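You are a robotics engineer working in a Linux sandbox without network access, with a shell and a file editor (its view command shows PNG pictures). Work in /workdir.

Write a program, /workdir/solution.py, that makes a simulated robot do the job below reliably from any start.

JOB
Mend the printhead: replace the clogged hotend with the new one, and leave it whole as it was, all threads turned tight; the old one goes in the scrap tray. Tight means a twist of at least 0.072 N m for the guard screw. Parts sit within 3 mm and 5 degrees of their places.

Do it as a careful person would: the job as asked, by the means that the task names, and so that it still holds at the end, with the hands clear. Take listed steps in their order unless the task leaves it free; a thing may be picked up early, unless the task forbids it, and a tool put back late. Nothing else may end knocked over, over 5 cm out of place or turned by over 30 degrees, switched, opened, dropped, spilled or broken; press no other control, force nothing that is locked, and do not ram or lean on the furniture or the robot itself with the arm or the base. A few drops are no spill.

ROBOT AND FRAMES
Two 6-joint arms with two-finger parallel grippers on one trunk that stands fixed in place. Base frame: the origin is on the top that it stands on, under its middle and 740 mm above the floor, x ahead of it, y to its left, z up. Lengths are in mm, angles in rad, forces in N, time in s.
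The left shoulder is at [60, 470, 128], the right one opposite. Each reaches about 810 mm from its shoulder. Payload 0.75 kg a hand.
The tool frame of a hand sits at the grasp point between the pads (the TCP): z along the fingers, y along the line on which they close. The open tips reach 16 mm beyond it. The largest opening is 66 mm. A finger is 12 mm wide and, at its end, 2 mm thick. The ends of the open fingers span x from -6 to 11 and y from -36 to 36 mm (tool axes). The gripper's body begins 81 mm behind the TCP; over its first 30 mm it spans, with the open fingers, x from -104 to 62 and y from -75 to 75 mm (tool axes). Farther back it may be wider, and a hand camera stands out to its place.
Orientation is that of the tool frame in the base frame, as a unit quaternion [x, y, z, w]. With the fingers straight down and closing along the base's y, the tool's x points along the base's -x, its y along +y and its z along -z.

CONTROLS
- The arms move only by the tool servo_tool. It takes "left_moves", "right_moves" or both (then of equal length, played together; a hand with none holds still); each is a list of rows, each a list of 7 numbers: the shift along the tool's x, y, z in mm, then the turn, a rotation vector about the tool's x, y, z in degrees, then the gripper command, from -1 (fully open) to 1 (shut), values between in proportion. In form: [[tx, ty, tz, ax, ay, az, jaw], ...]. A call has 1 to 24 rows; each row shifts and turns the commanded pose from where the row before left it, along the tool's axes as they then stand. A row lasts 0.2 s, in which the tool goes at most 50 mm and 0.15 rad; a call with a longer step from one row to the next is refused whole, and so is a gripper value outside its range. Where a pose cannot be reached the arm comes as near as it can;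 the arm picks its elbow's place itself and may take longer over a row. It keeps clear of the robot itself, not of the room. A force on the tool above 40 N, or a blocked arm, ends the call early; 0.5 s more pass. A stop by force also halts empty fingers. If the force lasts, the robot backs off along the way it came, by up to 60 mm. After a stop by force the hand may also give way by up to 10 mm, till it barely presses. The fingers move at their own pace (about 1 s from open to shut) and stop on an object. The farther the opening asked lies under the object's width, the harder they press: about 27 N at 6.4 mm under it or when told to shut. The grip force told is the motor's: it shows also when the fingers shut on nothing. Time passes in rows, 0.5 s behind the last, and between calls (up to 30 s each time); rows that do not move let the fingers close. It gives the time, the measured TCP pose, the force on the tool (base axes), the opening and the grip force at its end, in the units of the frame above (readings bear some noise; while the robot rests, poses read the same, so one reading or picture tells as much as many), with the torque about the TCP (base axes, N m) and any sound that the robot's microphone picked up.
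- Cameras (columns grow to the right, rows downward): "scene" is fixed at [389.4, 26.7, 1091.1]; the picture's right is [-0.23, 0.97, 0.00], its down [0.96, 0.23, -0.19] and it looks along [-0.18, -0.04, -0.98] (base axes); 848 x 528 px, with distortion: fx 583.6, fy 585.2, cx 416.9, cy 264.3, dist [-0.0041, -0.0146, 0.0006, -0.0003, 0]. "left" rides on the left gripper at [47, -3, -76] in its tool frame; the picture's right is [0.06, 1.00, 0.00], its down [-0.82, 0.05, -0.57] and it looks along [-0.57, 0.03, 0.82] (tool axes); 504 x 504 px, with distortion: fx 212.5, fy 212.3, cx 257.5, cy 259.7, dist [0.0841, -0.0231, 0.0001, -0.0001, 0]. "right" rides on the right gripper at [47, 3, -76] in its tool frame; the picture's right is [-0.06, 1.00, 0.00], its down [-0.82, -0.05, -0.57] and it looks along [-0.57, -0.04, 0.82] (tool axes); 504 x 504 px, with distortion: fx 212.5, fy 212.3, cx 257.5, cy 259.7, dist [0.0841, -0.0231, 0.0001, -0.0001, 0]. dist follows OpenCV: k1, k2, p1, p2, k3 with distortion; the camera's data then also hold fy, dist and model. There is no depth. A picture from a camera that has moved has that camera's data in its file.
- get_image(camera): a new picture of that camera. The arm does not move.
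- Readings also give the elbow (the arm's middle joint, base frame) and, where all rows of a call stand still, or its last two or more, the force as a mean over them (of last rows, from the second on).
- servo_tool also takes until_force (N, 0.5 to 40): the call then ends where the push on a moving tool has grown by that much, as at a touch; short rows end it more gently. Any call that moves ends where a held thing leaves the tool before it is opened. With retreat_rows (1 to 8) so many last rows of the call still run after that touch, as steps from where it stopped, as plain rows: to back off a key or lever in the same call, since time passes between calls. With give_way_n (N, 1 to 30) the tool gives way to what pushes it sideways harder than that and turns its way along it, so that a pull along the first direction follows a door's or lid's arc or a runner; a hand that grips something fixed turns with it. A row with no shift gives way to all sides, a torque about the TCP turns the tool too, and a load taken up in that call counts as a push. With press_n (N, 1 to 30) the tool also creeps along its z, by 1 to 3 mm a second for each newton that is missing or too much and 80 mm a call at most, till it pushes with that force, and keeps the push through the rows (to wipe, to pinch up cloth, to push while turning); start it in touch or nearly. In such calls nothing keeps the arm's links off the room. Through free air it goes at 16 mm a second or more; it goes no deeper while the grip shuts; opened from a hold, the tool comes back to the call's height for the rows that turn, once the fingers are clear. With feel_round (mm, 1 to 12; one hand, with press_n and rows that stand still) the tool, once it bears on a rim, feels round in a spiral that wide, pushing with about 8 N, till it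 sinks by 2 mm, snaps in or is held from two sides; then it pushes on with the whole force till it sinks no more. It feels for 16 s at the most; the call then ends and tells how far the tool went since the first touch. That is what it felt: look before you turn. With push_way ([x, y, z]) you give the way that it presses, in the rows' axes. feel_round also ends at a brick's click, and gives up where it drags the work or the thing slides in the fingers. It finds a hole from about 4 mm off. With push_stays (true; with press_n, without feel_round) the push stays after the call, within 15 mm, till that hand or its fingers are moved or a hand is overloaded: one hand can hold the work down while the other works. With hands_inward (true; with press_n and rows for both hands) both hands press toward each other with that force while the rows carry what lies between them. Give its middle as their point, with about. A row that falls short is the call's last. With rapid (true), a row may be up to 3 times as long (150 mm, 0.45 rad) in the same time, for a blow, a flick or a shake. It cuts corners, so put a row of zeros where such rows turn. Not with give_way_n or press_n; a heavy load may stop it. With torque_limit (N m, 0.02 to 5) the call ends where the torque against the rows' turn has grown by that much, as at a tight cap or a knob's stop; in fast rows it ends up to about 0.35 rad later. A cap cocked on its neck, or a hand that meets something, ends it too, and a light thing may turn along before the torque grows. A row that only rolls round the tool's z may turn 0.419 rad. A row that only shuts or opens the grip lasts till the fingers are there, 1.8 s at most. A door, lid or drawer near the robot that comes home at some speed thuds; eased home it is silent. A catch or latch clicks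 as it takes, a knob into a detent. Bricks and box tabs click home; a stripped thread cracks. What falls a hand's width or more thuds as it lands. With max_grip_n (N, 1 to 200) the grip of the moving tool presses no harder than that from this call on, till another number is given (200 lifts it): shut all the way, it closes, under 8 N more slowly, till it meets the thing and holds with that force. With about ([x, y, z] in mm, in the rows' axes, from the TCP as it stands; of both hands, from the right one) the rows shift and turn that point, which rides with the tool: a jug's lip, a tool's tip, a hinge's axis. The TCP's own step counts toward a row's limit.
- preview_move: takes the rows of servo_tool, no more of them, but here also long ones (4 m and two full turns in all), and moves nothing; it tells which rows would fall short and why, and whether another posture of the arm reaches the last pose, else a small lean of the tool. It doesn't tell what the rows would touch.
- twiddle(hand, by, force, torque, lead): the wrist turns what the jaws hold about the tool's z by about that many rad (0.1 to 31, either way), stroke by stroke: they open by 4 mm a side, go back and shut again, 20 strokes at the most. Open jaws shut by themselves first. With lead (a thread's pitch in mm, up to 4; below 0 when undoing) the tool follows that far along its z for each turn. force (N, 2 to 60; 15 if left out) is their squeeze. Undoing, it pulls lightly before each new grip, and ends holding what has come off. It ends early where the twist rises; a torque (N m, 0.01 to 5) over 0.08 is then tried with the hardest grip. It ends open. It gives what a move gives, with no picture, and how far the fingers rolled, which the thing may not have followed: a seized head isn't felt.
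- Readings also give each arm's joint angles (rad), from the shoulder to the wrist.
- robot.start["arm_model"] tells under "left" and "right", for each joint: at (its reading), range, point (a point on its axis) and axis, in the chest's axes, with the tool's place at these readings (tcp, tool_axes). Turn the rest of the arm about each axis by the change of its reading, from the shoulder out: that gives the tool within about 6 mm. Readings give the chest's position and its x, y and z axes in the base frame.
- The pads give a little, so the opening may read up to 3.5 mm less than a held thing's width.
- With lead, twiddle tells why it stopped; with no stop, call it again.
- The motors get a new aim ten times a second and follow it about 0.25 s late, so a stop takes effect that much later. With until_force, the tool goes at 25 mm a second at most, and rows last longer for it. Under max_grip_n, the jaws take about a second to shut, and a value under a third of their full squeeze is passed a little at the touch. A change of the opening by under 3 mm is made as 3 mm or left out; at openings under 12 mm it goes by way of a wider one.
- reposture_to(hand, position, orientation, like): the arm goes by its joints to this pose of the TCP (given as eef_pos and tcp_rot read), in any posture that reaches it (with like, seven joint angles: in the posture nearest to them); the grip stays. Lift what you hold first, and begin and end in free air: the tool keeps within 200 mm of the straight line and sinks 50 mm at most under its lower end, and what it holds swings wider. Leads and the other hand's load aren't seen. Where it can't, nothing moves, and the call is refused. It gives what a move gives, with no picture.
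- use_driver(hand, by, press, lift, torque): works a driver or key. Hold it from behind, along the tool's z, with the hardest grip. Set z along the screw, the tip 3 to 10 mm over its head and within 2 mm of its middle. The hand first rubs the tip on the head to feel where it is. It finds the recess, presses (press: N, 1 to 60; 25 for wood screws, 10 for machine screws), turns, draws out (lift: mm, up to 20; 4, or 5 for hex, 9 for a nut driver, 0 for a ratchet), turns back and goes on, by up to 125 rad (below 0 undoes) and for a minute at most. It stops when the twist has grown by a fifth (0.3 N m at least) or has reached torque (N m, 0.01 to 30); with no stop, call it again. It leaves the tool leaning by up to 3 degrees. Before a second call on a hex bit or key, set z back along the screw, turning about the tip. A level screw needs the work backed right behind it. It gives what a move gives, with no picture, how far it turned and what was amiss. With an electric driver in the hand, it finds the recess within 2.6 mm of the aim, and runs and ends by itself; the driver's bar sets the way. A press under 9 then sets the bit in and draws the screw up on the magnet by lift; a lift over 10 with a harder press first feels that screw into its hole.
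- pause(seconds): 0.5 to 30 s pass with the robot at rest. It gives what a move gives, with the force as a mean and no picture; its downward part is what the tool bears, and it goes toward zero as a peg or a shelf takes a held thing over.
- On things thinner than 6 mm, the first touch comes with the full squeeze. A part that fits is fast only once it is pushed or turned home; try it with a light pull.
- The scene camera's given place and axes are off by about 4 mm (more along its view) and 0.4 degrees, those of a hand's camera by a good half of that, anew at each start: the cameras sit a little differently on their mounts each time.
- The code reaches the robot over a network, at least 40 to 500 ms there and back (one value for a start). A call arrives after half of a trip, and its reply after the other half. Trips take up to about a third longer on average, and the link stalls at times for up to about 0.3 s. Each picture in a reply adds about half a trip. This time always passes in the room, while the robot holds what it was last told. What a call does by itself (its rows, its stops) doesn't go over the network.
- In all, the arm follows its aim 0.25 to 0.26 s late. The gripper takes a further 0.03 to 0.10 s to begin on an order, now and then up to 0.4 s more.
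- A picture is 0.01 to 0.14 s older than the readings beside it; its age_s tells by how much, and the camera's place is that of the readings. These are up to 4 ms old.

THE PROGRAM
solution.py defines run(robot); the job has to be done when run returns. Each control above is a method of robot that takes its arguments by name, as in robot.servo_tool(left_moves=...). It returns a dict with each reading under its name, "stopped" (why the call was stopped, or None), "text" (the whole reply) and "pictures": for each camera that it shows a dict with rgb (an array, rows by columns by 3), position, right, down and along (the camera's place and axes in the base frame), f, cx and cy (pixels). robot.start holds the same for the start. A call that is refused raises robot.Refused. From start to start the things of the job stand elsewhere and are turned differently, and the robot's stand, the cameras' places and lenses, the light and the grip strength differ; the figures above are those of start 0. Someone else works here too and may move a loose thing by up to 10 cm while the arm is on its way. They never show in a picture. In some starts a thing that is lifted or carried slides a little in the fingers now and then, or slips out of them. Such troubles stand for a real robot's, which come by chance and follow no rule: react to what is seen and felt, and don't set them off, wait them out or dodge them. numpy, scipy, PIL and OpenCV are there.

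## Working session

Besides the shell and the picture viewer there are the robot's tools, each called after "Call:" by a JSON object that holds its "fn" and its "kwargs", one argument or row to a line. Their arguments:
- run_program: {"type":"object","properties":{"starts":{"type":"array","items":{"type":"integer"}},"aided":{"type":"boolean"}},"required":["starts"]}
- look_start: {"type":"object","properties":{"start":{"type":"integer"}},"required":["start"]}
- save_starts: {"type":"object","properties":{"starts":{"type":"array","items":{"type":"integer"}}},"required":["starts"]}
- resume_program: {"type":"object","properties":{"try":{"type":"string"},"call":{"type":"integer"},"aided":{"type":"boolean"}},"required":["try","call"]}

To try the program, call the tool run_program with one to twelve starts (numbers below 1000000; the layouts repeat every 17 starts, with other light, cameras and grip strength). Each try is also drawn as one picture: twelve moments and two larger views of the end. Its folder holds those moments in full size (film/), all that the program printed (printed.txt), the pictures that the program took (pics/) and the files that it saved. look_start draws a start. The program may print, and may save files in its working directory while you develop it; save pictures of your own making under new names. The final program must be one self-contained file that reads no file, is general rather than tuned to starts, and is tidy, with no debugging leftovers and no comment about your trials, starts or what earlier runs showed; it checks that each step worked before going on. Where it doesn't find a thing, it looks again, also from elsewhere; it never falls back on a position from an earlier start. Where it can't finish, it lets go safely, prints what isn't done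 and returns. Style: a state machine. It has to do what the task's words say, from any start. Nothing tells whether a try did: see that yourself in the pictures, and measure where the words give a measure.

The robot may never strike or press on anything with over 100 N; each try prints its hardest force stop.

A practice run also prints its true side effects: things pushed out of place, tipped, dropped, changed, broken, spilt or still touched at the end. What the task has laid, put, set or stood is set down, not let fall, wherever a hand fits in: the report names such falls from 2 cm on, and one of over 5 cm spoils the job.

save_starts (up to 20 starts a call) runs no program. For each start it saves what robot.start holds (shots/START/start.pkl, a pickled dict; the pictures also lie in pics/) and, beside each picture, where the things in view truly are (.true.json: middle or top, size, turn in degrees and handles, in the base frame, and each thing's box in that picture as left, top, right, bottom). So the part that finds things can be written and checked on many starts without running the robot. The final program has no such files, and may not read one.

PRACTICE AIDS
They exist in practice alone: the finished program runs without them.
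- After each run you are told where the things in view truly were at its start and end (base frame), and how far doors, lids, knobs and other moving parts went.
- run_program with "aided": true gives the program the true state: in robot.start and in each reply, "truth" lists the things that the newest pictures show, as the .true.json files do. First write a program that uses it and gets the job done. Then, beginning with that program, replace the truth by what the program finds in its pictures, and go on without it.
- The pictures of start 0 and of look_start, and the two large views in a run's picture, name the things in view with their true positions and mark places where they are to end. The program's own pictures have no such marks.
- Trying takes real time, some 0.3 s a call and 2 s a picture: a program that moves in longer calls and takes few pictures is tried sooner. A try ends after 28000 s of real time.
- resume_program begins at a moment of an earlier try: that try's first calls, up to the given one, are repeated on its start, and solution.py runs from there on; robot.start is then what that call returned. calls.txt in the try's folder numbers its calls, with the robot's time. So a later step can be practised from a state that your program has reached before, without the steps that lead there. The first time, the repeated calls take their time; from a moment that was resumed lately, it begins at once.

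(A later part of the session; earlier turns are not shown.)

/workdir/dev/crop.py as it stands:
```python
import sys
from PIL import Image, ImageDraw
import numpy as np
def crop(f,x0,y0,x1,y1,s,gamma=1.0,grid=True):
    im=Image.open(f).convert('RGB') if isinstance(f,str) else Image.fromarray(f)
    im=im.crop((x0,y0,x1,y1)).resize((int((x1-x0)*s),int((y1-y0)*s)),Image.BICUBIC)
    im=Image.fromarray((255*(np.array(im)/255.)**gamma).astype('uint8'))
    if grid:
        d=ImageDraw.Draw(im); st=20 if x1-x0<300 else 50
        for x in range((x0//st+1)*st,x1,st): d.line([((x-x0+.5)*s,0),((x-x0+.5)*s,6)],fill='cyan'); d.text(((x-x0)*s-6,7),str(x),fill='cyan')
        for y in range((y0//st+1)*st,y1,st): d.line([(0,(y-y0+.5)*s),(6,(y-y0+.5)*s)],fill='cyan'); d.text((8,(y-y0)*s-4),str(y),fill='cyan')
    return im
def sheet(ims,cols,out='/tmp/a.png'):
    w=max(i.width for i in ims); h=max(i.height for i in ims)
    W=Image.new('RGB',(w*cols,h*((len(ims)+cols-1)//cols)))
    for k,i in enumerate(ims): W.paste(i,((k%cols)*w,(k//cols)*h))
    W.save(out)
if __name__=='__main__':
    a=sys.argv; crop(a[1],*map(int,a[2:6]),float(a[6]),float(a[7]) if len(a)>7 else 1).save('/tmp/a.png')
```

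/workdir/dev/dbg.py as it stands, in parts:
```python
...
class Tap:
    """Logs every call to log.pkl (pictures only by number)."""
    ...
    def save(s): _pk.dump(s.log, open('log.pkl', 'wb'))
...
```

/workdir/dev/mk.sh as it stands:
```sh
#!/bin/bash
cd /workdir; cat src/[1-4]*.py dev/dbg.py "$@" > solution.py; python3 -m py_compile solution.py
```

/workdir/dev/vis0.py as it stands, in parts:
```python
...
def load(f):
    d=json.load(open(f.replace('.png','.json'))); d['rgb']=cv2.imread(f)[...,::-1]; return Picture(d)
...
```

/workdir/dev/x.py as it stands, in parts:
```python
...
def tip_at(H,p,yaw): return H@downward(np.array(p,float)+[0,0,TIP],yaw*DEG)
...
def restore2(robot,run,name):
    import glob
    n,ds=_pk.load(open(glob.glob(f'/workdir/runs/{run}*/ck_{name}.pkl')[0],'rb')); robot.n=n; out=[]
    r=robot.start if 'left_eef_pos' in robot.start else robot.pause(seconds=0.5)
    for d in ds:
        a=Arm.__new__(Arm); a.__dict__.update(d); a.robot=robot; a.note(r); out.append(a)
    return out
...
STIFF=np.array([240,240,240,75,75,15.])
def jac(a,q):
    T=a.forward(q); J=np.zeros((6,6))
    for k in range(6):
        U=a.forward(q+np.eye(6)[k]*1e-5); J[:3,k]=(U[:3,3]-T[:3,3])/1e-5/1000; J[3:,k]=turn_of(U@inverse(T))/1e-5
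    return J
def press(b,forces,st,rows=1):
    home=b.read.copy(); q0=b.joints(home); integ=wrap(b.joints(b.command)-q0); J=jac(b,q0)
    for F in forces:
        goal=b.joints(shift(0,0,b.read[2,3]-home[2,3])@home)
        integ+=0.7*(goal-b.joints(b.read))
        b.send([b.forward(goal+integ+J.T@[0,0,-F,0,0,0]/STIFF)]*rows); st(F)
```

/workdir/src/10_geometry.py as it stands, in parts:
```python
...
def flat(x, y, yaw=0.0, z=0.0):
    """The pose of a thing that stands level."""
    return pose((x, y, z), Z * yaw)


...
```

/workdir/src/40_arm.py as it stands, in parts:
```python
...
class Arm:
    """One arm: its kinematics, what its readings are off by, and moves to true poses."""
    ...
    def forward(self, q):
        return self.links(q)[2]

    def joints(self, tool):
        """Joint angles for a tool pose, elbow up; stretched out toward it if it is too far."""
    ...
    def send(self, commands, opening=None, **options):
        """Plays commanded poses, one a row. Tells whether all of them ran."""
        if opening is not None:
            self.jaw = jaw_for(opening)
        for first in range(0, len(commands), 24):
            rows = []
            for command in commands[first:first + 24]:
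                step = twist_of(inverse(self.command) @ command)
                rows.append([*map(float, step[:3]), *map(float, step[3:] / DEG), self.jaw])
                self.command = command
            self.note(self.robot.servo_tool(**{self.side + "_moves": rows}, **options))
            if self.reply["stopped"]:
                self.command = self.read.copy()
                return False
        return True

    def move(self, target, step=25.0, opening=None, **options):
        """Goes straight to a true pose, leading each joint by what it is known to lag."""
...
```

```bash
cd /workdir && cat dev/e3.py; cat dev/e20.py; cat runs/005_start2/printed.txt | head -40
```

```text
def look(a,H,shapes,wide=False,name=None):
    pic=a.picture(); T0=a.true()
    def scene(x):
        C=inverse(T0@from_twist(x)@a.mount)@H; return [(s,C) for s in shapes]
    x0=None
    if wide:
        st=np.arange(-8,8.1,.8)*DEG; c=grid(st,st,np.arange(-6,7,3)*DEG)
        piv=a.mount[:3,3]; xs=[twist_of(shift(*piv)@pose(turn=v)@shift(*-piv)) for v in c]
        both=Shape(lambda e:nest_edges(e)+guard_edges(e))
        x0=xs[contrast(pic,both,[scene(x)[0][1] for x in xs],2.5).argmax()]
    f=Fit(pic,scene,[10,10,10,.1,.1,.1] if wide else [1.5,1.5,1.5,.006,.006,.006],(8,6,4,3,2,1.5) if wide else (4,3,2,1.5),x0)
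    print(f'[{a.robot.n}] look',f.x*_K,'+-',f.spread*_K,f.hits,f.shown)
    if name: overlay(pic,scene(f.x),name)
    a.sighted(T0@from_twist(f.x),f.covariance)
    return pic
def tip_at(H,p,yaw): return H@downward(np.array(p,float)+[0,0,TIP],yaw*DEG)
def go(a,T):
    R=a.reading_for(T); q0=a.joints(a.read); q1=a.joints(R)
    if abs(q1[5]-q0[5])>2: 
        a.move(a.true(a.forward((q0+q1)/2)))
    a.move(T)
def setup(robot,H,side='left'):
    a=Arm(robot,side)
    go(a,tip_at(H,(10,30,190),180)); m=a.mount; print(a.calibrate_camera(),a.mount[:3,3]-m[:3,3])
    S=[NEST,CARRIAGE,STACK]
    go(a,tip_at(H,(0,0,130),180)); look(a,H,S,True,'o1.png')
    go(a,tip_at(H,(0,0,110),90)); look(a,H,S,True)
    go(a,tip_at(H,(0,0,100),0)); look(a,H,S,True)
    print(a.errors)
    return a,S
def run(robot):
    robot=Tap(robot); H=flat(188,70)
    try:
        a,S=setup(robot,H)
        for z in (80,66,58):
            T=tip_at(H,(-7,30,z),90); go(a,T) if z>70 else a.move(T,opening=20); a.grip(20); n=robot.n; print('settle',a.settle(T),robot.n-n); say(a,'at',H); look(a,H,S,name=f'o{z}.png'); say(a,'seen',H)
        n=robot.n; print('settle',a.settle(T),robot.n-n); look(a,H,S); say(a,'seen',H)
        a.grip(0); say(a,'grip',H); look(a,H,S,name='og.png')
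        pickle_state=(a.errors,a.mount,a.lag,a.sightings); _pk.dump(pickle_state,open('state.pkl','wb'))
        for i in range(3):
            r=robot.twiddle(hand='left',by=-2*np.pi,force=30,lead=-0.8); a.note(r); a.command=a.read; print(r['text'] if i==0 else r['text'][:300]); say(a,'tw',H); look(a,H,S,name=f'ot{i}.png'); say(a,'seen',H)
    finally: robot.save()
def run(robot):
    robot=Tap(robot); H=flat(188,70); S=[NEST,CARRIAGE]
    def tr(): print('     ',[(t['centre'],t['yaw'],t['tilt']) for t in a.reply['truth'] if t['name'] in ('fan duct',)],a.reply['left_ft_torque'])
    try:
        a,b=restore2(robot,'028','grip'); a.picture()
        q0=a.joints(a.read); base=wrap(a.joints(a.command)-q0); J=jac(a,q0); z0=a.read[2,3]; home=a.read.copy()
        W=np.zeros(6)
        for F in (2,4,6,8,10,12,14,16,18,20,22):
            W[2]=F; W[:2]+=0.6*a.force[:2]
            goal=a.joints(shift(0,0,a.read[2,3]-z0)@home)
            a.send([a.forward(goal+base+J.T@W/STIFF)]); say(a,f'F{F}',H); tr()
            if a.read[2,3]-z0>4: break
        a.grip(66); say(a,'let go',H); tr()
    finally: robot.save()
True [ 0.01 -0.65 -4.9 ]
[4] look [-2.88  3.19  0.28 -1.62 -0.69  1.36] +- [0.19 0.31 0.19 0.14 0.09 0.07] [83 16 58] [94 16 58]
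[6] look [ 1.45  0.78 -0.03 -0.11 -0.27  0.07] +- [0.22 0.22 0.19 0.12 0.11 0.07] [86 16 51] [100  16  51]
[8] look [ 2.09  0.72 -0.23  0.14 -0.27  0.04] +- [0.24 0.23 0.16 0.14 0.13 0.07] [72 16 55] [82 16 58]
[-0.    0.   -0.   -0.02  0.02 -0.02  1.06 -0.89 -0.02  0.   -0.   -0.  ]
settle 0.3215211803120371 4
[14] at: t=21 tip [-6.71 30.07 79.98] z [-0.1   0.23] yaw 90.0 F [-1.2  0.2 -1.1] Tz -0.08 op 19.8 0.1  
[15] look [ 0.58 -0.13 -0.04 -0.08  0.1   0.01] +- [0.21 0.18 0.22 0.12 0.14 0.08] [75  0 36] [80  0 38]
[15] seen: t=21 tip [-6.82 30.67 80.02] z [-0.02  0.33] yaw 90.0 F [-1.2  0.2 -1.1] Tz -0.08 op 19.8 0.1  
settle 0.32060730395869613 4
[21] at: t=26 tip [-6.91 30.   65.5 ] z [-0.04 -0.  ] yaw 90.1 F [ 1.3 -6.1  0.8] Tz 0.07 op 19.8 0.0  
[22] look [ 0.28 -0.08  0.91 -0.09  0.04  0.07] +- [0.16 0.14 0.19 0.11 0.12 0.09] [72  0 35] [81  0 36]
[22] seen: t=26 tip [-6.96 30.29 64.59] z [0.05 0.04] yaw 90.0 F [ 1.3 -6.1  0.8] Tz 0.07 op 19.8 0.0  
settle 0.365836869278288 3
[27] at: t=31 tip [-6.67 30.22 57.81] z [0.12 0.12] yaw 90.0 F [-1.3  3.4 -0.1] Tz 0.05 op 19.8 0.1  
[28] look [-0.45  0.04 -0.66  0.1  -0.04 -0.03] +- [0.15 0.13 0.21 0.1  0.12 0.07] [73  0 31] [79  0 35]
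[28] seen: t=31 tip [-6.66 29.76 58.47] z [0.02 0.08] yaw 90.0 F [-1.3  3.4 -0.1] Tz 0.05 op 19.8 0.1  
settle 0.36240476587838666 9
[38] look [ 0.24  0.06  0.01  0.05 -0.05 -0.06] +- [0.16 0.13 0.21 0.1  0.14 0.07] [76  0 31] [79  0 34]
[38] seen: t=38 tip [-6.84 30.65 57.98] z [-0.12  0.27] yaw 90.1 F [-0.7  1.9 -2.6] Tz 0.0 op 19.8 0.0  
[39] grip: t=40 tip [-7.07 30.33 57.97] z [-0.2   0.19] yaw 90.3 F [-0.1 -0.3 -0.7] Tz 0.02 op 7.8 32.6  
[40] look [ 0.28  0.12 -0.47  0.06 -0.12  0.19] +- [0.17 0.19 0.21 0.13 0.14 0.08] [68  0 22] [77  0 24]
clock: 114.6
left_eef_pos: [178.2, 92.4, 74.0]
left_tcp_rot: [0.799, -0.601, -0.006, 0.03]
left_contact_force: [-1.6, 0.7, 0.2]
left_mean force: [-0.83, -0.01, 0.25]
left_ft_torque: [-0.05, -0.09, 0.07]
left_opening: 65.8
left_gripper_force: 0.1
left_joint angles: [1.237, 0.218, 0.0, 1.819, 0.066, 1.082, 3.058]
left_elbow: [100.0, 354.0, 407.8]
right_eef_pos: [316.8, -156.6, 275.2]
right_tcp_rot: [-0.004, 1.0, -0.009, -0.007]
right_contact_force: [0.5, -0.2, 0.2]
right_mean force: [-0.02, -0.19, -0.02]
right_ft_torque: [0.01, 0.02, 0.0]
right_opening: 66.0
right_gripper_force: 0.0
right_joint angles: [0.885, 0.195, 0.0, 1.161, 0.0, 1.81, 0.876]
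```

```bash
cd /workdir && cat > dev/e25.py <<'E'
def run(robot):
    robot=Tap(robot); H=flat(188,70); out=[]
    try:
        a,b=restore2(robot,'035','hup')
        a.move(tip_at(H,(-29,0,120),180)); q0=a.joints(a.command); S=np.array([1,1,1,1,1,1.])
        def Q(): return np.delete(a.reply['left_joint angles'],2)
        def go(tag,*qs):
            a.send([a.forward(q0+S*q*1e-3) for q in qs]); out.append((tag,qs[-1],(Q()-q0)*1e3,(a.joints(a.read)-q0)*1e3,a.read[:3,3].copy()))
        # unidirectional steps of several sizes
        for s in (2,4,8,16):
            go('pre',-30,-60,-40,-30)
            q=-30
            for k in range(7 if s<16 else 4): q+=s; go('up%d'%s,q)
            go('pre',30,60,40,30); q=30
            for k in range(7 if s<16 else 4): q-=s; go('dn%d'%s,q)
        # repeated run-ups
        for k in range(6): go('run',-30,0)
        for k in range(6): go('run-',30,0)
        for k in range(6): go('slow',-30,-30,-20,-10,-5,0)
        # pulses from the middle of the band
        for A in (6,8,10,12,14,16,20):
            go('mid',0)
            c=out[-1][3].copy()
            for k in range(2):
                a.send([a.forward(q0+(c+A)*1e-3),a.forward(q0+c*1e-3)]); c2=(a.joints(a.read)-q0)*1e3; out.append(('pulse%d'%A,0,(Q()-q0)*1e3,c2-c,a.read[:3,3].copy())); c=c2
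    finally: robot.save(); _pk.dump(out,open('out.pkl','wb'))
E
dev/mk.sh dev/x.py dev/e25.py
```

```text
(no output)
```

Call:
{"fn": "resume_program", "kwargs": {
  "try": "035_start2",
  "call": 498
}}

```text
start 2: the program ran to its end; ended at 715 s after 98 calls; force stops 0; side effects: ph worn is still touched; picture: runs/037_start2/film.png
truly, at the start (base frame, mm): new hotend middle [41.0, -123.0, 11.0], turned -133.0 degrees; neck clamp middle [181.0, 70.0, 35.0], turned -90.0 degrees; fan duct middle [162.0, 70.0, 29.0], turned -90.0 degrees; small fan middle [159.0, 70.0, 49.0], turned -90.0 degrees; fan guard middle [162.0, 70.0, 53.0], turned -90.0 degrees; guard screw middle [181.0, 40.0, 54.0], turned -90.0 degrees; clogged hotend middle [156.0, 70.0, 23.0], turned -90.0 degrees; scrap tray top [68.0, -275.0, 4.0], turned -90.0 degrees; electric cross screwdriver middle [247.0, -191.0, 159.0], turned -111.0 degrees; cross screwdriver middle [276.0, -113.0, 101.0], turned -111.0 degrees; way bar (green end pushed in: it drives in; red: o middle [252.0, -193.0, 108.0], slid to -5.0 (shut -5.0, open 5.0); leaflet middle [482.0, 96.0, 133.0], turned -84.0 degrees; tool block middle [261.0, -151.0, 35.0], turned -111.0 degrees; printhead carriage middle [188.0, 70.0, 30.0], turned -90.0 degrees; scrap tray middle [68.0, -275.0, 13.0], turned -90.0 degrees
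truly, at the end (base frame, mm): new hotend middle [41.0, -123.0, 11.0], turned -133.0 degrees; neck clamp middle [241.0, 307.0, 5.0], turned -90.0 degrees; fan duct middle [198.0, 334.0, 19.0], turned -89.0 degrees; small fan middle [239.0, 227.0, 5.0], turned -90.0 degrees; fan guard middle [163.0, 228.0, 3.0], turned -89.0 degrees; guard screw middle [182.0, 259.0, 7.0], turned 148.0 degrees; guard screw middle [182.0, 199.0, 7.0], turned 91.0 degrees; clogged hotend middle [144.0, 75.0, 117.0], turned -90.0 degrees; scrap tray top [68.0, -275.0, 4.0], turned -90.0 degrees; cross screwdriver middle [279.0, -119.0, 101.0], turned -112.0 degrees; printhead carriage middle [188.0, 70.0, 30.0], turned -90.0 degrees; electric cross screwdriver middle [246.0, -197.0, 159.0], turned -111.0 degrees; way bar (green end pushed in: it drives in; red: o middle [251.0, -198.0, 108.0], slid to -5.0 (shut -5.0, open 5.0); tool block middle [262.0, -156.0, 35.0], turned -113.0 degrees; screw block middle [48.0, 240.0, 7.0], turned -90.0 degrees; leaflet middle [482.0, 96.0, 133.0], turned -84.0 degrees
truly, parts that move: way bar (green end pushed in: it drives in; red: o slides from -5 (shut) to 5 (open) mm: -5 at the start, -5 to -5 on the way, -5 at the end
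```

```bash
cd /workdir && python3 - <<'E'
import pickle,numpy as np,glob
np.set_printoptions(suppress=True,linewidth=200,precision=1)
o=pickle.load(open(sorted(glob.glob('runs/*/out.pkl'))[-1],'rb'))
last=None
for tag,q,Q,J,p in o:
    if tag.startswith('pulse'): print(tag,J)
    else: print(tag,q,'gap',(q-J).round(1))
E
```

```text
pre -30 gap [-1.1  7.6 -5.5 12.8  6.4  2.7]
up2 -28 gap [ 1.5  9.3 -8.5  5.9  7.3  5.2]
up2 -26 gap [ 2.4  6.  -5.6  8.1  5.3  6. ]
up2 -24 gap [ 1.5  8.1 -8.   9.4  7.3  7.3]
up2 -22 gap [  1.5  10.1 -10.2   6.3   9.9   6.5]
up2 -20 gap [ 0.6  9.  -9.1  8.6  7.6  7.5]
up2 -18 gap [ -1.    7.8 -10.8  10.5   3.9  -2.1]
up2 -16 gap [-1.9  5.  -8.8 12.7  2.4 -1.1]
pre 30 gap [ -7.9 -11.  -19.8   7.7   3.6  -7.8]
dn2 28 gap [ -6.4 -11.7 -15.5   4.8  -0.4  -6.3]
dn2 26 gap [ -6.7 -13.8 -17.1   4.    1.7  -8.8]
dn2 24 gap [ -7.8 -13.5 -15.9  10.3   5.8  -8. ]
dn2 22 gap [ -9.8 -15.1 -17.    8.3   2.6 -10.1]
dn2 20 gap [ -8.1 -11.9 -19.2   6.5   5.7 -10.4]
dn2 18 gap [ -7.5 -14.6 -16.1   4.2   1.1  -9.8]
dn2 16 gap [ -9.4 -13.  -18.5  12.3   8.2  -6.4]
pre -30 gap [ 0.6  8.2 -5.5  8.5  4.8  5.3]
up4 -26 gap [-0.8  9.7 -7.4  9.9  5.9  4.5]
up4 -22 gap [ 1.3  8.  -4.4  9.3  2.8  7.7]
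up4 -18 gap [ 2.3 12.  -7.5  7.   6.2 12. ]
up4 -14 gap [-2.4 11.1 -7.5 11.8  4.4  1.2]
up4 -10 gap [ 0.5  8.5 -5.4  8.4  4.7  3.7]
up4 -6 gap [-1.6 10.6 -7.9 11.3  6.6  1.9]
up4 -2 gap [ 1.5 10.6 -8.8  9.8  7.9  4.3]
pre 30 gap [ -5.5 -12.5 -20.7   4.2   3.1  -4.4]
dn4 26 gap [ -6.5 -14.1 -18.4   8.5   2.   -7.7]
dn4 22 gap [ -7.7 -14.9 -18.2   6.8   1.1  -9.6]
dn4 18 gap [ -4.6 -12.1 -19.2   4.    3.6  -0.9]
dn4 14 gap [ -8.5 -13.  -21.1   8.4   4.2  -4.9]
dn4 10 gap [ -5.6 -15.6 -14.8   4.4  -1.4  -4.2]
dn4 6 gap [ -5.7 -14.4 -16.    5.9  -0.   -3.8]
dn4 2 gap [ -4.7 -17.1 -12.5   4.1  -4.2  -7.4]
pre -30 gap [-0.8  8.2 -5.8 10.5  7.4 -0.6]
up8 -22 gap [-0.1  6.6 -1.4 14.1  0.3  3.2]
up8 -14 gap [ 1.3  7.4 -2.8 11.3  3.4  7. ]
up8 -6 gap [ 1.4  8.2 -3.  12.7  6.5  2.5]
up8 2 gap [ 0.3  7.3 -4.4 13.4  4.2  3.3]
up8 10 gap [-0.2  8.  -5.5 14.1  6.5  6.5]
up8 18 gap [ 0.6  7.1 -4.2 11.4  3.4  2. ]
up8 26 gap [ 1.8  6.8 -2.2 11.1  5.8  7.4]
pre 30 gap [ -8.  -13.3 -17.9   8.1   2.   -8. ]
dn8 22 gap [ -5.8 -11.8 -20.    8.    4.1 -10. ]
dn8 14 gap [ -3.1 -15.6 -17.9   3.3  -1.7  -0.3]
dn8 6 gap [ -6.1 -13.3 -21.4   7.9   4.7  -6.6]
dn8 -2 gap [ -9.1 -10.5 -22.5   8.2   7.3 -13.7]
dn8 -10 gap [ -7.9 -14.7 -18.6   4.6  -1.   -7.6]
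dn8 -18 gap [ -6.1 -13.2 -21.1   5.    0.6 -10. ]
dn8 -26 gap [ -6.8 -14.2 -20.7   4.7   2.1  -4.5]
pre -30 gap [ 1.6  9.8 -5.5  7.8  5.2  6.5]
up16 -14 gap [ 1.2 10.6 -5.7 11.2  5.   0.9]
up16 2 gap [ 1.9 10.5 -8.7  9.8 10.6  7.7]
up16 18 gap [ 1.2  7.9 -3.9 12.6  6.6  4.3]
up16 34 gap [ 0.9  8.1 -6.2 13.5  7.3  2. ]
pre 30 gap [ -5.8  -9.4 -19.4   3.7   0.8  -8.7]
dn16 14 gap [ -9.2 -13.3 -16.5   7.9   1.9 -11.6]
dn16 -2 gap [ -7.9 -12.7 -18.9   7.5  -0.4  -8.4]
dn16 -18 gap [ -7.3 -12.6 -22.6   6.6   4.  -11.5]
dn16 -34 gap [ -7.4 -14.1 -18.8   4.9  -0.9  -9. ]
run 0 gap [ 0.  11.1 -4.6 10.3  6.8  9.2]
run 0 gap [ 1.1 11.4 -6.8  8.4  8.2  2.7]
run 0 gap [ 1.7  8.7 -5.7  8.4  9.8  3.3]
run 0 gap [-1.4  7.8 -6.9 11.  10.4  1.6]
run 0 gap [-1.1  7.6 -8.8 11.5 10.6  1.8]
run 0 gap [-0.   8.7 -6.4 12.9  9.5  2.5]
run- 0 gap [ -8.2  -8.7 -21.4   5.9   1.4  -7.8]
run- 0 gap [ -7.4 -11.1 -18.7   6.8  -2.9  -9.2]
run- 0 gap [ -6.2 -10.8 -22.1   7.3  -1.7  -8.1]
run- 0 gap [ -7.1  -9.2 -25.8   6.8   2.3 -10.9]
run- 0 gap [ -4.1 -10.1 -27.3   2.3   5.8  -4.7]
run- 0 gap [ -8.9  -8.5 -24.5   8.    4.6 -10.9]
slow 0 gap [-2.4  6.4 -5.3  8.9  1.4  1.2]
slow 0 gap [-1.6 11.7 -8.2 11.   7.8  3.4]
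slow 0 gap [ 1.5  9.  -4.7  8.8  6.6  7. ]
slow 0 gap [-4.4  8.  -4.5 12.   3.9  2.3]
slow 0 gap [-3.4  6.2 -4.1 12.   5.3  1.4]
slow 0 gap [-1.8  3.4  1.8 11.9  2.2  3. ]
mid 0 gap [-2.1  2.7  1.9 12.4  0.9  2.6]
pulse6 [ 5.2 -0.4  5.1 -7.6 -0.3  3. ]
pulse6 [ 3.  -0.1  5.8 -5.5 -0.7  2.3]
mid 0 gap [-8.6  1.7 -7.2  9.4 -2.  -1.2]
pulse8 [ 4.6  0.8  5.9 -5.9  0.2  2. ]
pulse8 [ 4.2  1.1  4.8 -7.9  0.6  4.1]
mid 0 gap [ -8.2   1.  -19.7   9.2   3.   -4.7]
pulse10 [ 6.4  2.2  8.  -4.4 -1.   3.5]
pulse10 [ 2.1  1.9  6.6 -6.3  0.5 -0.3]
mid 0 gap [ -9.4  -2.3 -19.3  11.3   6.3  -8.3]
pulse12 [ 7.3  2.7  5.  -1.5 -1.9  1.7]
pulse12 [ 7.5  1.5  9.4 -6.8 -0.   3.2]
mid 0 gap [-10.3  -6.8 -15.3  10.2   2.4  -7. ]
pulse14 [ 9.  -0.1 10.2 -6.  -3.3  4.5]
pulse14 [10.5  1.8 10.7 -7.6  2.3  8.4]
mid 0 gap [ -7.4  -8.2 -15.9   9.    0.2  -5.8]
pulse16 [ 6.5 -0.3 14.7 -1.2 -0.3  0.7]
pulse16 [ 8.4  3.   9.9 -7.6  1.9  6.3]
mid 0 gap [-11.3  -9.2 -16.9  11.6   0.6 -10.3]
pulse20 [ 9.1  7.   9.2 -1.6 -0.2  5.4]
pulse20 [10.1  6.9 11.3 -5.   5.2  7.4]
```

```bash
cd /workdir && python3 - <<'E'
import pickle,numpy as np,glob
np.set_printoptions(suppress=True,linewidth=200,precision=1)
o=pickle.load(open(sorted(glob.glob('runs/*/out.pkl'))[-1],'rb'))
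D=np.array([Q-J for tag,q,Q,J,p in o if not tag.startswith('pulse')]); print(D.mean(0),D.std(0))
for tag,q,Q,J,p in o[:16]+o[16:32]+o[58:76]:
    print(tag,q,'Q',(Q).round(0),p)
E
```

```text
[ 0.1  1.6 -1.4  0.6 -0.1 -1.1] [0.7 0.9 1.1 1.  1.1 1. ]
pre -30 Q [-29. -35. -27. -40. -36. -33.] [179.5  56.6 172.5]
up2 -28 Q [-29. -35. -20. -35. -36. -33.] [177.7  57.6 170.7]
up2 -26 Q [-29. -32. -20. -35. -32. -33.] [177.2  57.8 168.6]
up2 -24 Q [-25. -32. -16. -35. -32. -32.] [175.6  58.5 167.2]
up2 -22 Q [-23. -32. -13. -28. -32. -30.] [173.6  58.9 165.9]
up2 -20 Q [-20. -28. -11. -28. -29. -28.] [172.2  59.5 164.2]
up2 -18 Q [-17. -23.  -9. -28. -20. -18.] [170.2  61.  161.5]
up2 -16 Q [-15. -20.  -9. -28. -18. -16.] [168.9  61.2 159.4]
pre 30 Q [38. 41. 48. 23. 27. 37.] [133.   77.4 117.2]
dn2 28 Q [34. 41. 41. 23. 29. 35.] [134.5  76.2 119.5]
dn2 26 Q [32. 41. 41. 23. 25. 33.] [135.6  75.5 119.5]
dn2 24 Q [32. 38. 39. 14. 18. 31.] [138.   73.8 121.2]
dn2 22 Q [32. 38. 39. 14. 18. 31.] [138.   73.8 121.6]
dn2 20 Q [29. 34. 38. 14. 15. 30.] [139.7  73.1 123.6]
dn2 18 Q [25. 33. 32. 14. 17. 26.] [140.9  72.4 124.8]
dn2 16 Q [24. 31. 32.  5.  8. 19.] [143.2  71.2 126. ]
pre -30 Q [-32. -37. -25. -36. -34. -37.] [179.3  56.9 172.7]
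up4 -26 Q [-25. -34. -22. -36. -30. -32.] [176.1  58.  169.6]
up4 -22 Q [-23. -30. -16. -29. -27. -32.] [174.1  58.9 166.7]
up4 -18 Q [-20. -28. -13. -24. -23. -30.] [171.2  60.1 164.4]
up4 -14 Q [-13. -23.  -8. -24. -18. -16.] [167.3  61.1 160.9]
up4 -10 Q [-11. -16.  -6. -17. -15. -14.] [165.2  61.6 157.5]
up4 -6 Q [ -4. -14.   1. -17. -11.  -9.] [162.   62.9 154.6]
up4 -2 Q [ -4. -11.   6. -10.  -9.  -9.] [160.2  64.2 151.4]
pre 30 Q [36. 43. 50. 25. 25. 35.] [133.2  77.8 116.4]
dn4 26 Q [32. 41. 43. 19. 24. 31.] [136.5  76.  119. ]
dn4 22 Q [29. 38. 38. 16. 22. 31.] [138.4  74.5 121.4]
dn4 18 Q [22. 31. 36. 16. 13. 17.] [141.9  73.  124.9]
dn4 14 Q [22. 29. 32.  7. 11. 17.] [143.9  71.9 126.7]
dn4 10 Q [15. 27. 24.  7. 11. 12.] [147.2  70.  130.2]
dn4 6 Q [11. 22. 20.  0.  8. 10.] [150.2  68.8 133.1]
dn4 2 Q [ 6. 20. 13. -2.  6.  7.] [153.1  67.4 135.8]
run 0 Q [-1. -9.  4. -9. -8. -9.] [158.5  63.8 151.4]
run 0 Q [-1. -9.  4. -9. -8. -4.] [158.5  64.1 150.9]
run 0 Q [-1. -7.  3. -9. -8. -5.] [158.9  63.5 150.1]
run 0 Q [  1.  -6.   4. -12.  -8.  -2.] [158.1  63.5 149.4]
run 0 Q [  1.  -6.   6. -12.  -9.  -4.] [158.2  64.  148.7]
run 0 Q [ -1.  -6.   3. -12.  -8.  -4.] [159.   63.8 149.9]
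run- 0 Q [ 8. 12. 18. -5.  1.  5.] [153.1  67.9 138.1]
run- 0 Q [ 6. 12. 17. -7.  3.  9.] [153.6  68.1 137.9]
run- 0 Q [ 6. 12. 20. -7.  1.  5.] [154.   68.9 137. ]
run- 0 Q [ 8. 12. 22. -7. -1. 10.] [153.5  69.  136.6]
run- 0 Q [ 3. 12. 25. -2. -4.  5.] [153.9  68.8 135.8]
run- 0 Q [ 8. 10. 22. -7. -2.  9.] [153.2  68.1 137.3]
slow 0 Q [ 3. -6.  4. -9. -1. -2.] [157.   64.6 149.2]
slow 0 Q [  3.  -9.   6. -10.  -6.  -4.] [157.8  64.4 150.6]
slow 0 Q [-3. -9.  4. -9. -8. -7.] [158.8  63.9 150.5]
slow 0 Q [  4.  -6.   3. -12.  -2.  -2.] [156.9  63.9 150.1]
slow 0 Q [  3.  -6.   3. -12.  -6.  -2.] [157.4  63.6 149.5]
slow 0 Q [  3.  -2.  -3. -12.  -2.  -4.] [158.3  62.8 150.1]
```

```bash
cd /workdir && cat > /tmp/v.py <<'E'
exec(open('/workdir/dev/sn.py').read())
exec(open('/workdir/dev/x.py').read().split('_send=')[0]); 
src=open('/workdir/dev/x.py').read(); exec(src[src.index('STIFF='):src.index('def press')])
o=pickle.load(open('runs/037_start2/out.pkl','rb')); L=pickle.load(open('runs/037_start2/log.pkl','rb'))
n,ds=pickle.load(open('runs/035_start2/ck_hup.pkl','rb')); a=Arm.__new__(Arm); a.__dict__.update(ds[0])
L=[l for l in L if l[1]=='servo_tool'][-len(o):]
G=[];T=[]
np.set_printoptions(precision=1)
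for (tag,q,Q,J,p),(n,k,kw,r) in zip(o,L):
    if tag.startswith('pulse'): break
    qq=np.delete(r['left_joint angles'],2); W=np.r_[r['left_contact_force'],r['left_ft_torque']]; tau=jac(a,qq).T@W
    G.append(q-Q); T.append(tau)
    if tag in('up4','dn4','run','run-','slow'): print(tag,q-Q,tau/STIFF*1e3,r['left_contact_force'])
G=np.array(G);T=np.array(T)
for j in range(6): 
    c=np.polyfit(G[:,j],T[:,j],1); print(j,'k %.0f'%(c[0]*1e3),'res',np.std(T[:,j]-np.polyval(c,G[:,j]))/STIFF[j]*1e3)
E
python3 /tmp/v.py
```

```text
up4 [-1.3  7.8 -4.2  9.9  4.5  5.9] [-0.3 -3.7 -4.4 -1.2 -5.4 -7.7] [0.8, -1.2, 2.0]
up4 [ 0.7  7.8 -6.2  6.9  5.5  9.9] [-0.4 -5.2 -4.3 -2.5 -2.2 -6.6] [0.5, -0.2, 2.9]
up4 [ 1.7  9.8 -5.2  5.9  5.5 11.9] [ -1.2  -4.   -3.3  -4.4  -2.5 -11.9] [1.1, 0.1, 2.0]
up4 [-1.3  8.8 -6.2  9.9  4.5  1.9] [-2.4 -5.5 -4.5 -3.4 -2.9 -4.8] [1.6, 0.1, 2.9]
up4 [ 0.7  5.8 -4.2  6.9  5.5  3.9] [-0.8 -4.2 -2.6 -2.9 -0.5 -5.8] [0.5, 0.7, 2.1]
up4 [-2.3  7.8 -7.2 10.9  5.5  2.9] [-1.8 -5.9 -5.5 -3.6 -3.4 -8. ] [1.5, -0.6, 3.4]
up4 [ 1.7  8.8 -8.2  7.9  7.5  6.9] [-1.2 -4.8 -4.8 -3.4 -3.5 -5.7] [1.1, -0.9, 2.8]
dn4 [ -6.3 -15.2 -17.2   6.9   2.5  -5.1] [-0.1  9.2  5.7  0.9 -1.2  1.2] [0.1, -0.6, -5.3]
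dn4 [ -7.3 -16.2 -16.2   5.9   0.5  -9.1] [-0.5  8.4  4.9  0.7 -3.5 11.8] [0.0, -0.7, -5.2]
dn4 [ -4.3 -13.2 -18.2   1.9   5.5   0.9] [ 0.3  8.5  2.2  2.4 -8.2  6.6] [0.2, -3.2, -4.9]
dn4 [ -8.3 -15.2 -18.2   6.9   3.5  -3.1] [-0.4  9.8  7.   0.7 -0.6  5.8] [0.0, 0.2, -5.9]
dn4 [ -5.3 -17.2 -14.2   2.9  -0.5  -2.1] [0.8 9.5 7.  3.  0.  9.8] [-0.9, 0.2, -5.7]
dn4 [ -5.3 -16.2 -14.2   5.9  -1.5  -4.1] [ 0.5  8.   3.5  1.8 -4.2  9.4] [-0.2, -2.0, -4.5]
dn4 [ -4.3 -18.2 -11.2   3.9  -3.5  -5.1] [-0.3  9.9  5.5  1.6 -3.2  8.1] [0.2, -1.3, -5.7]
run [ 0.7  8.8 -4.2  8.9  8.5  8.9] [ -0.1  -4.8  -3.5  -2.5  -1.4 -10.4] [0.4, 0.2, 2.5]
run [ 0.7  8.8 -4.2  8.9  8.5  3.9] [ 0.1 -4.7 -5.6 -2.5 -6.3 -9.2] [0.7, -1.7, 2.6]
run [ 0.7  6.8 -3.2  8.9  8.5  4.9] [-1.  -3.9 -4.5 -3.7 -5.  -9. ] [1.2, -1.1, 2.1]
run [-1.3  5.8 -4.2 11.9  8.5  1.9] [-0.  -4.1 -5.1 -2.2 -6.2 -8.4] [0.7, -1.6, 2.2]
run [-1.3  5.8 -6.2 11.9  9.5  3.9] [ -0.7  -4.   -7.2  -4.  -11.4 -11.2] [1.6, -3.3, 2.2]
run [ 0.7  5.8 -3.2 11.9  8.5  3.9] [ 1.  -4.5 -3.6 -1.3 -1.9 -9.2] [-0.2, -0.2, 2.4]
run- [ -8.3 -12.2 -18.2   4.9  -0.5  -5.1] [ 0.2  7.6  6.7  3.3  4.1 12.9] [-0.8, 0.8, -4.2]
run- [ -6.3 -12.2 -17.2   6.9  -2.5  -9.1] [1.5 7.6 5.7 4.3 1.9 8.8] [-1.2, -0.1, -4.2]
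run- [ -6.3 -12.2 -20.2   6.9  -0.5  -5.1] [-0.3  8.3  5.9  1.4  1.2  5.5] [0.0, -0.1, -4.6]
run- [ -8.3 -12.2 -22.2   6.9   1.5 -10.1] [0.5 8.9 6.3 3.1 0.9 9.5] [-0.6, -0.2, -5.0]
run- [ -3.3 -12.2 -25.2   1.9   4.5  -5.1] [ 0.5  8.5  5.2  3.8 -0.9 12.2] [-0.5, -1.0, -4.7]
run- [ -8.3 -10.2 -22.2   6.9   2.5  -9.1] [-0.  10.1  7.7  1.8  2.6  7.5] [-0.3, 0.2, -5.6]
slow [-3.3  5.8 -4.2  8.9  1.5  1.9] [-0.2 -2.5 -0.6 -1.6  1.9 -4.2] [0.0, 1.2, 1.2]
slow [-3.3  8.8 -6.2  9.9  6.5  3.9] [ 0.9 -5.6 -5.8 -1.8 -3.5 -9.8] [0.2, -1.5, 3.5]
slow [ 2.7  8.8 -4.2  8.9  8.5  6.9] [-0.1 -4.  -3.2 -2.1 -1.9 -9.6] [0.4, -0.1, 2.1]
slow [-4.3  5.8 -3.2 11.9  2.5  1.9] [-2.6 -5.9 -5.5 -5.4 -4.2 -8.8] [2.0, -0.5, 3.2]
slow [-3.3  5.8 -3.2 11.9  6.5  1.9] [ -0.4  -4.8  -3.4  -3.3  -1.4 -12.4] [0.6, 0.3, 2.5]
slow [-3.3  1.8  2.8 11.9  2.5  3.9] [-0.9 -5.1 -3.7 -3.2 -0.6 -9.5] [0.8, 0.2, 2.9]
0 k -37 res 0.8790073008571662
1 k -142 res 1.5173272064704144
2 k -136 res 2.636764749212106
3 k -50 res 2.3915926384617054
4 k -31 res 3.48819768195315
5 k -18 res 4.393680530498328
```

```bash
cd /workdir && cat dev/e13.py dev/e21.py; cat runs/021_start2/printed.txt | cut -c1-260
```

```text
def run(robot):
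    robot=Tap(robot); H=flat(188,70); S=[NEST,CARRIAGE,STACK]
    try:
        a,b=restore2(robot,'020','free'); a.picture()
        T=tip_at(H,(-26,0,62),90)@shift(-3,0,0); a.move(T); print(a.settle(T,.6,5))
        T=tip_at(H,(-26,0,43),90)@shift(-3,0,0); a.move(T,6); print(a.settle(T,.6,5)); snap(a,'pre'); say(a,'at',H)
        a.grip(0); say(a,'grip',H); snap(a,'grip'); truth(a); ck2([a,b],'grip')
        for z in (4,10,18,30,60):
            a.move(shift(0,0,z)@T,4); say(a,'lift',H)
            if z in (10,30): truth(a)
        snap(a,'up'); truth(a)
        P=flat(0,0,0); 
        a.move(shift(0,160,60)@T); snap(a,'side'); a.move(shift(0,160,0)@T,10); a.move(shift(0,160,-11)@T,3); say(a,'down',H); truth(a)
        a.grip(66); a.move(shift(0,160,60)@T); snap(a,'put'); truth(a)
        for k,(p,yaw) in enumerate((((-26,0,70),180),((-26,0,70),90),((-20,0,70),0))):
            jgo(a,tip_at(H,p,yaw)); look(a,H,S[:2]); snap(a,f'v{k}')
        truth(a); ck2([a,b],'open')
    finally: robot.save()
def run(robot):
    robot=Tap(robot); H=flat(188,70); S=[NEST,CARRIAGE]
    def tr(N): print('     ',[(t['centre'],t['yaw'],t['tilt']) for t in a.reply['truth'] if t['name'] in N])
    try:
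        a,b=restore2(robot,'028','grip'); a.picture()
        G=a.true(); c=a.command; M=shift(181,70,42)
        for dz in (4,6):
          for s in (1,-1,1,-1): a.send([shift(0,0,dz)@M@spin(X,s*3*DEG)@inverse(M)@c]*2)
        a.move(shift(0,0,45)@G,4); tr(('fan duct',)); snap(a,'duct')
        b.move(shift(0,0,20)@b.true()); b.move(shift(0,-120,120)@b.true())
        P=shift(0,240,0)@G; a.move(shift(0,0,45)@P); a.move(shift(0,0,-5)@P,10); a.move(shift(0,0,-12)@P,2); a.grip(66); a.move(shift(0,0,40)@P); snap(a,'ductput'); tr(('fan duct',))
        jgo(a,lean((175,140,55),-90,55)); look(a,H,S); snap(a,'c0')
        jgo(a,tip_at(H,(-7,0,60),90)); look(a,H,S); snap(a,'c1')
        jgo(a,tip_at(H,(-20,0,60),180)); look(a,H,S); snap(a,'c2')
        T=tip_at(H,(-7,0,58),90)@shift(-3.8,0,0); jgo(a,T); a.grip(26); look(a,H,S); a.settle(T,.6,4); ck2([a,b],'clamp')
    finally: robot.save()
0.42919772011426993
0.5569022930074852
[297] at: t=349 tip [-26.38  -3.41  43.  ] z [-0.12  0.06] yaw 90.1 F [ 0.  -4.1  2.1] Tz 0.07 op 66.0 0.0  
[298] grip: t=351 tip [-26.35  -3.29  42.91] z [-0.04  0.14] yaw 90.1 F [ 0.7 -4.2  1.6] Tz 0.03 op 51.0 33.5  
   truth [('new hotend', [41.0, -123.0, 11.0], -133.0, 0), ('neck clamp', [181.0, 70.0, 35.0], -90.0, 0), ('fan duct', [162.0, 70.0, 29.0], -90.0, 0), ('small fan', [159.0, 69.0, 49.0], -90.0, 0), ('fan guard', [162.0, 69.0, 54.0], -89.0, 0), ('guard scre', [1
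CK grip 299
[300] lift: t=352 tip [-26.75  -2.12  43.62] z [-0.12  0.38] yaw 90.0 F [-1.   0.9 -7.2] Tz 0.15 op 51.0 32.7  
[301] lift: t=353 tip [-26.76  -2.15  45.43] z [-0.2   0.63] yaw 89.8 F [ -0.6  -0.8 -12.9] Tz 0.12 op 51.0 32.7  
   truth [('new hotend', [41.0, -123.0, 11.0], -133.0, 0), ('neck clamp', [181.0, 70.0, 37.0], -90.0, 1), ('fan duct', [161.0, 71.0, 32.0], -90.0, 1), ('small fan', [159.0, 70.0, 52.0], -90.0, 1), ('fan guard', [162.0, 70.0, 57.0], -90.0, 1), ('guard scre', [1
[302] lift: t=355 tip [-27.26  -0.13  51.28] z [-0.43  1.37] yaw 89.8 F [  0.3  -3.9 -11.7] Tz 0.0 op 51.0 33.1  
[303] lift: t=357 tip [-26.84  -0.84  66.75] z [-0.24  1.06] yaw 89.8 F [  0.   -2.4 -13.4] Tz 0.0 op 51.0 33.2  
   truth [('new hotend', [41.0, -123.0, 11.0], -133.0, 0), ('neck clamp', [180.0, 71.0, 58.0], -90.0, 1), ('fan duct', [161.0, 72.0, 53.0], -90.0, 1), ('small fan', [158.0, 72.0, 73.0], -90.0, 1), ('fan guard', [161.0, 71.0, 78.0], -90.0, 1), ('guard scre', [1
[304] lift: t=359 tip [-27.01  -1.42  99.71] z [-0.28  0.66] yaw 89.8 F [  1.   -1.3 -11.9] Tz -0.07 op 51.0 32.5  
   truth [('new hotend', [41.0, -123.0, 11.0], -133.0, 0), ('neck clamp', [180.0, 71.0, 91.0], -90.0, 1), ('fan duct', [161.0, 72.0, 86.0], -90.0, 1), ('small fan', [158.0, 71.0, 106.0], -90.0, 1), ('fan guard', [161.0, 71.0, 111.0], -90.0, 1), ('guard scre', 
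[309] down: t=365 tip [-24.45 154.91  36.63] z [ 0.08 -0.38] yaw 89.9 F [ 0.5  1.5 12. ] Tz -0.05 op 51.0 32.8  
   truth [('new hotend', [41.0, -123.0, 11.0], -133.0, 0), ('neck clamp', [182.0, 228.0, 29.0], -90.0, 0), ('fan duct', [164.0, 227.0, 23.0], -90.0, 0), ('small fan', [161.0, 227.0, 43.0], -90.0, 0), ('fan guard', [164.0, 227.0, 48.0], -90.0, 0), ('guard scre'
   truth [('new hotend', [41.0, -123.0, 11.0], -133.0, 0), ('neck clamp', [182.0, 228.0, 29.0], -90.0, 0), ('fan duct', [164.0, 228.0, 23.0], -90.0, 0), ('small fan', [161.0, 227.0, 43.0], -90.0, 0), ('fan guard', [164.0, 227.0, 48.0], -90.0, 0), ('guard scre'
[316] look [ 0.06 -0.48  0.31 -0.13 -0.06 -0.12] +- [0.23 0.36 0.2  0.22 0.16 0.07] [102   0] [113  16]
[321] look [-0.43 -0.24  0.18 -0.08 -0.02  0.05] +- [0.3  0.37 0.18 0.2  0.2  0.06] [93  0] [110  13]
[326] look [-0.23  0.26  0.13  0.13 -0.07 -0.08] +- [0.53 0.34 0.22 0.22 0.21 0.09] [76  0] [81 16]
   truth [('new hotend', [41.0, -123.0, 11.0], -133.0, 0), ('neck clamp', [182.0, 228.0, 29.0], -90.0, 0), ('fan duct', [164.0, 228.0, 23.0], -90.0, 0), ('small fan', [161.0, 227.0, 43.0], -90.0, 0), ('fan guard', [164.0, 227.0, 48.0], -90.0, 0), ('guard scre'
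CK open 327
```

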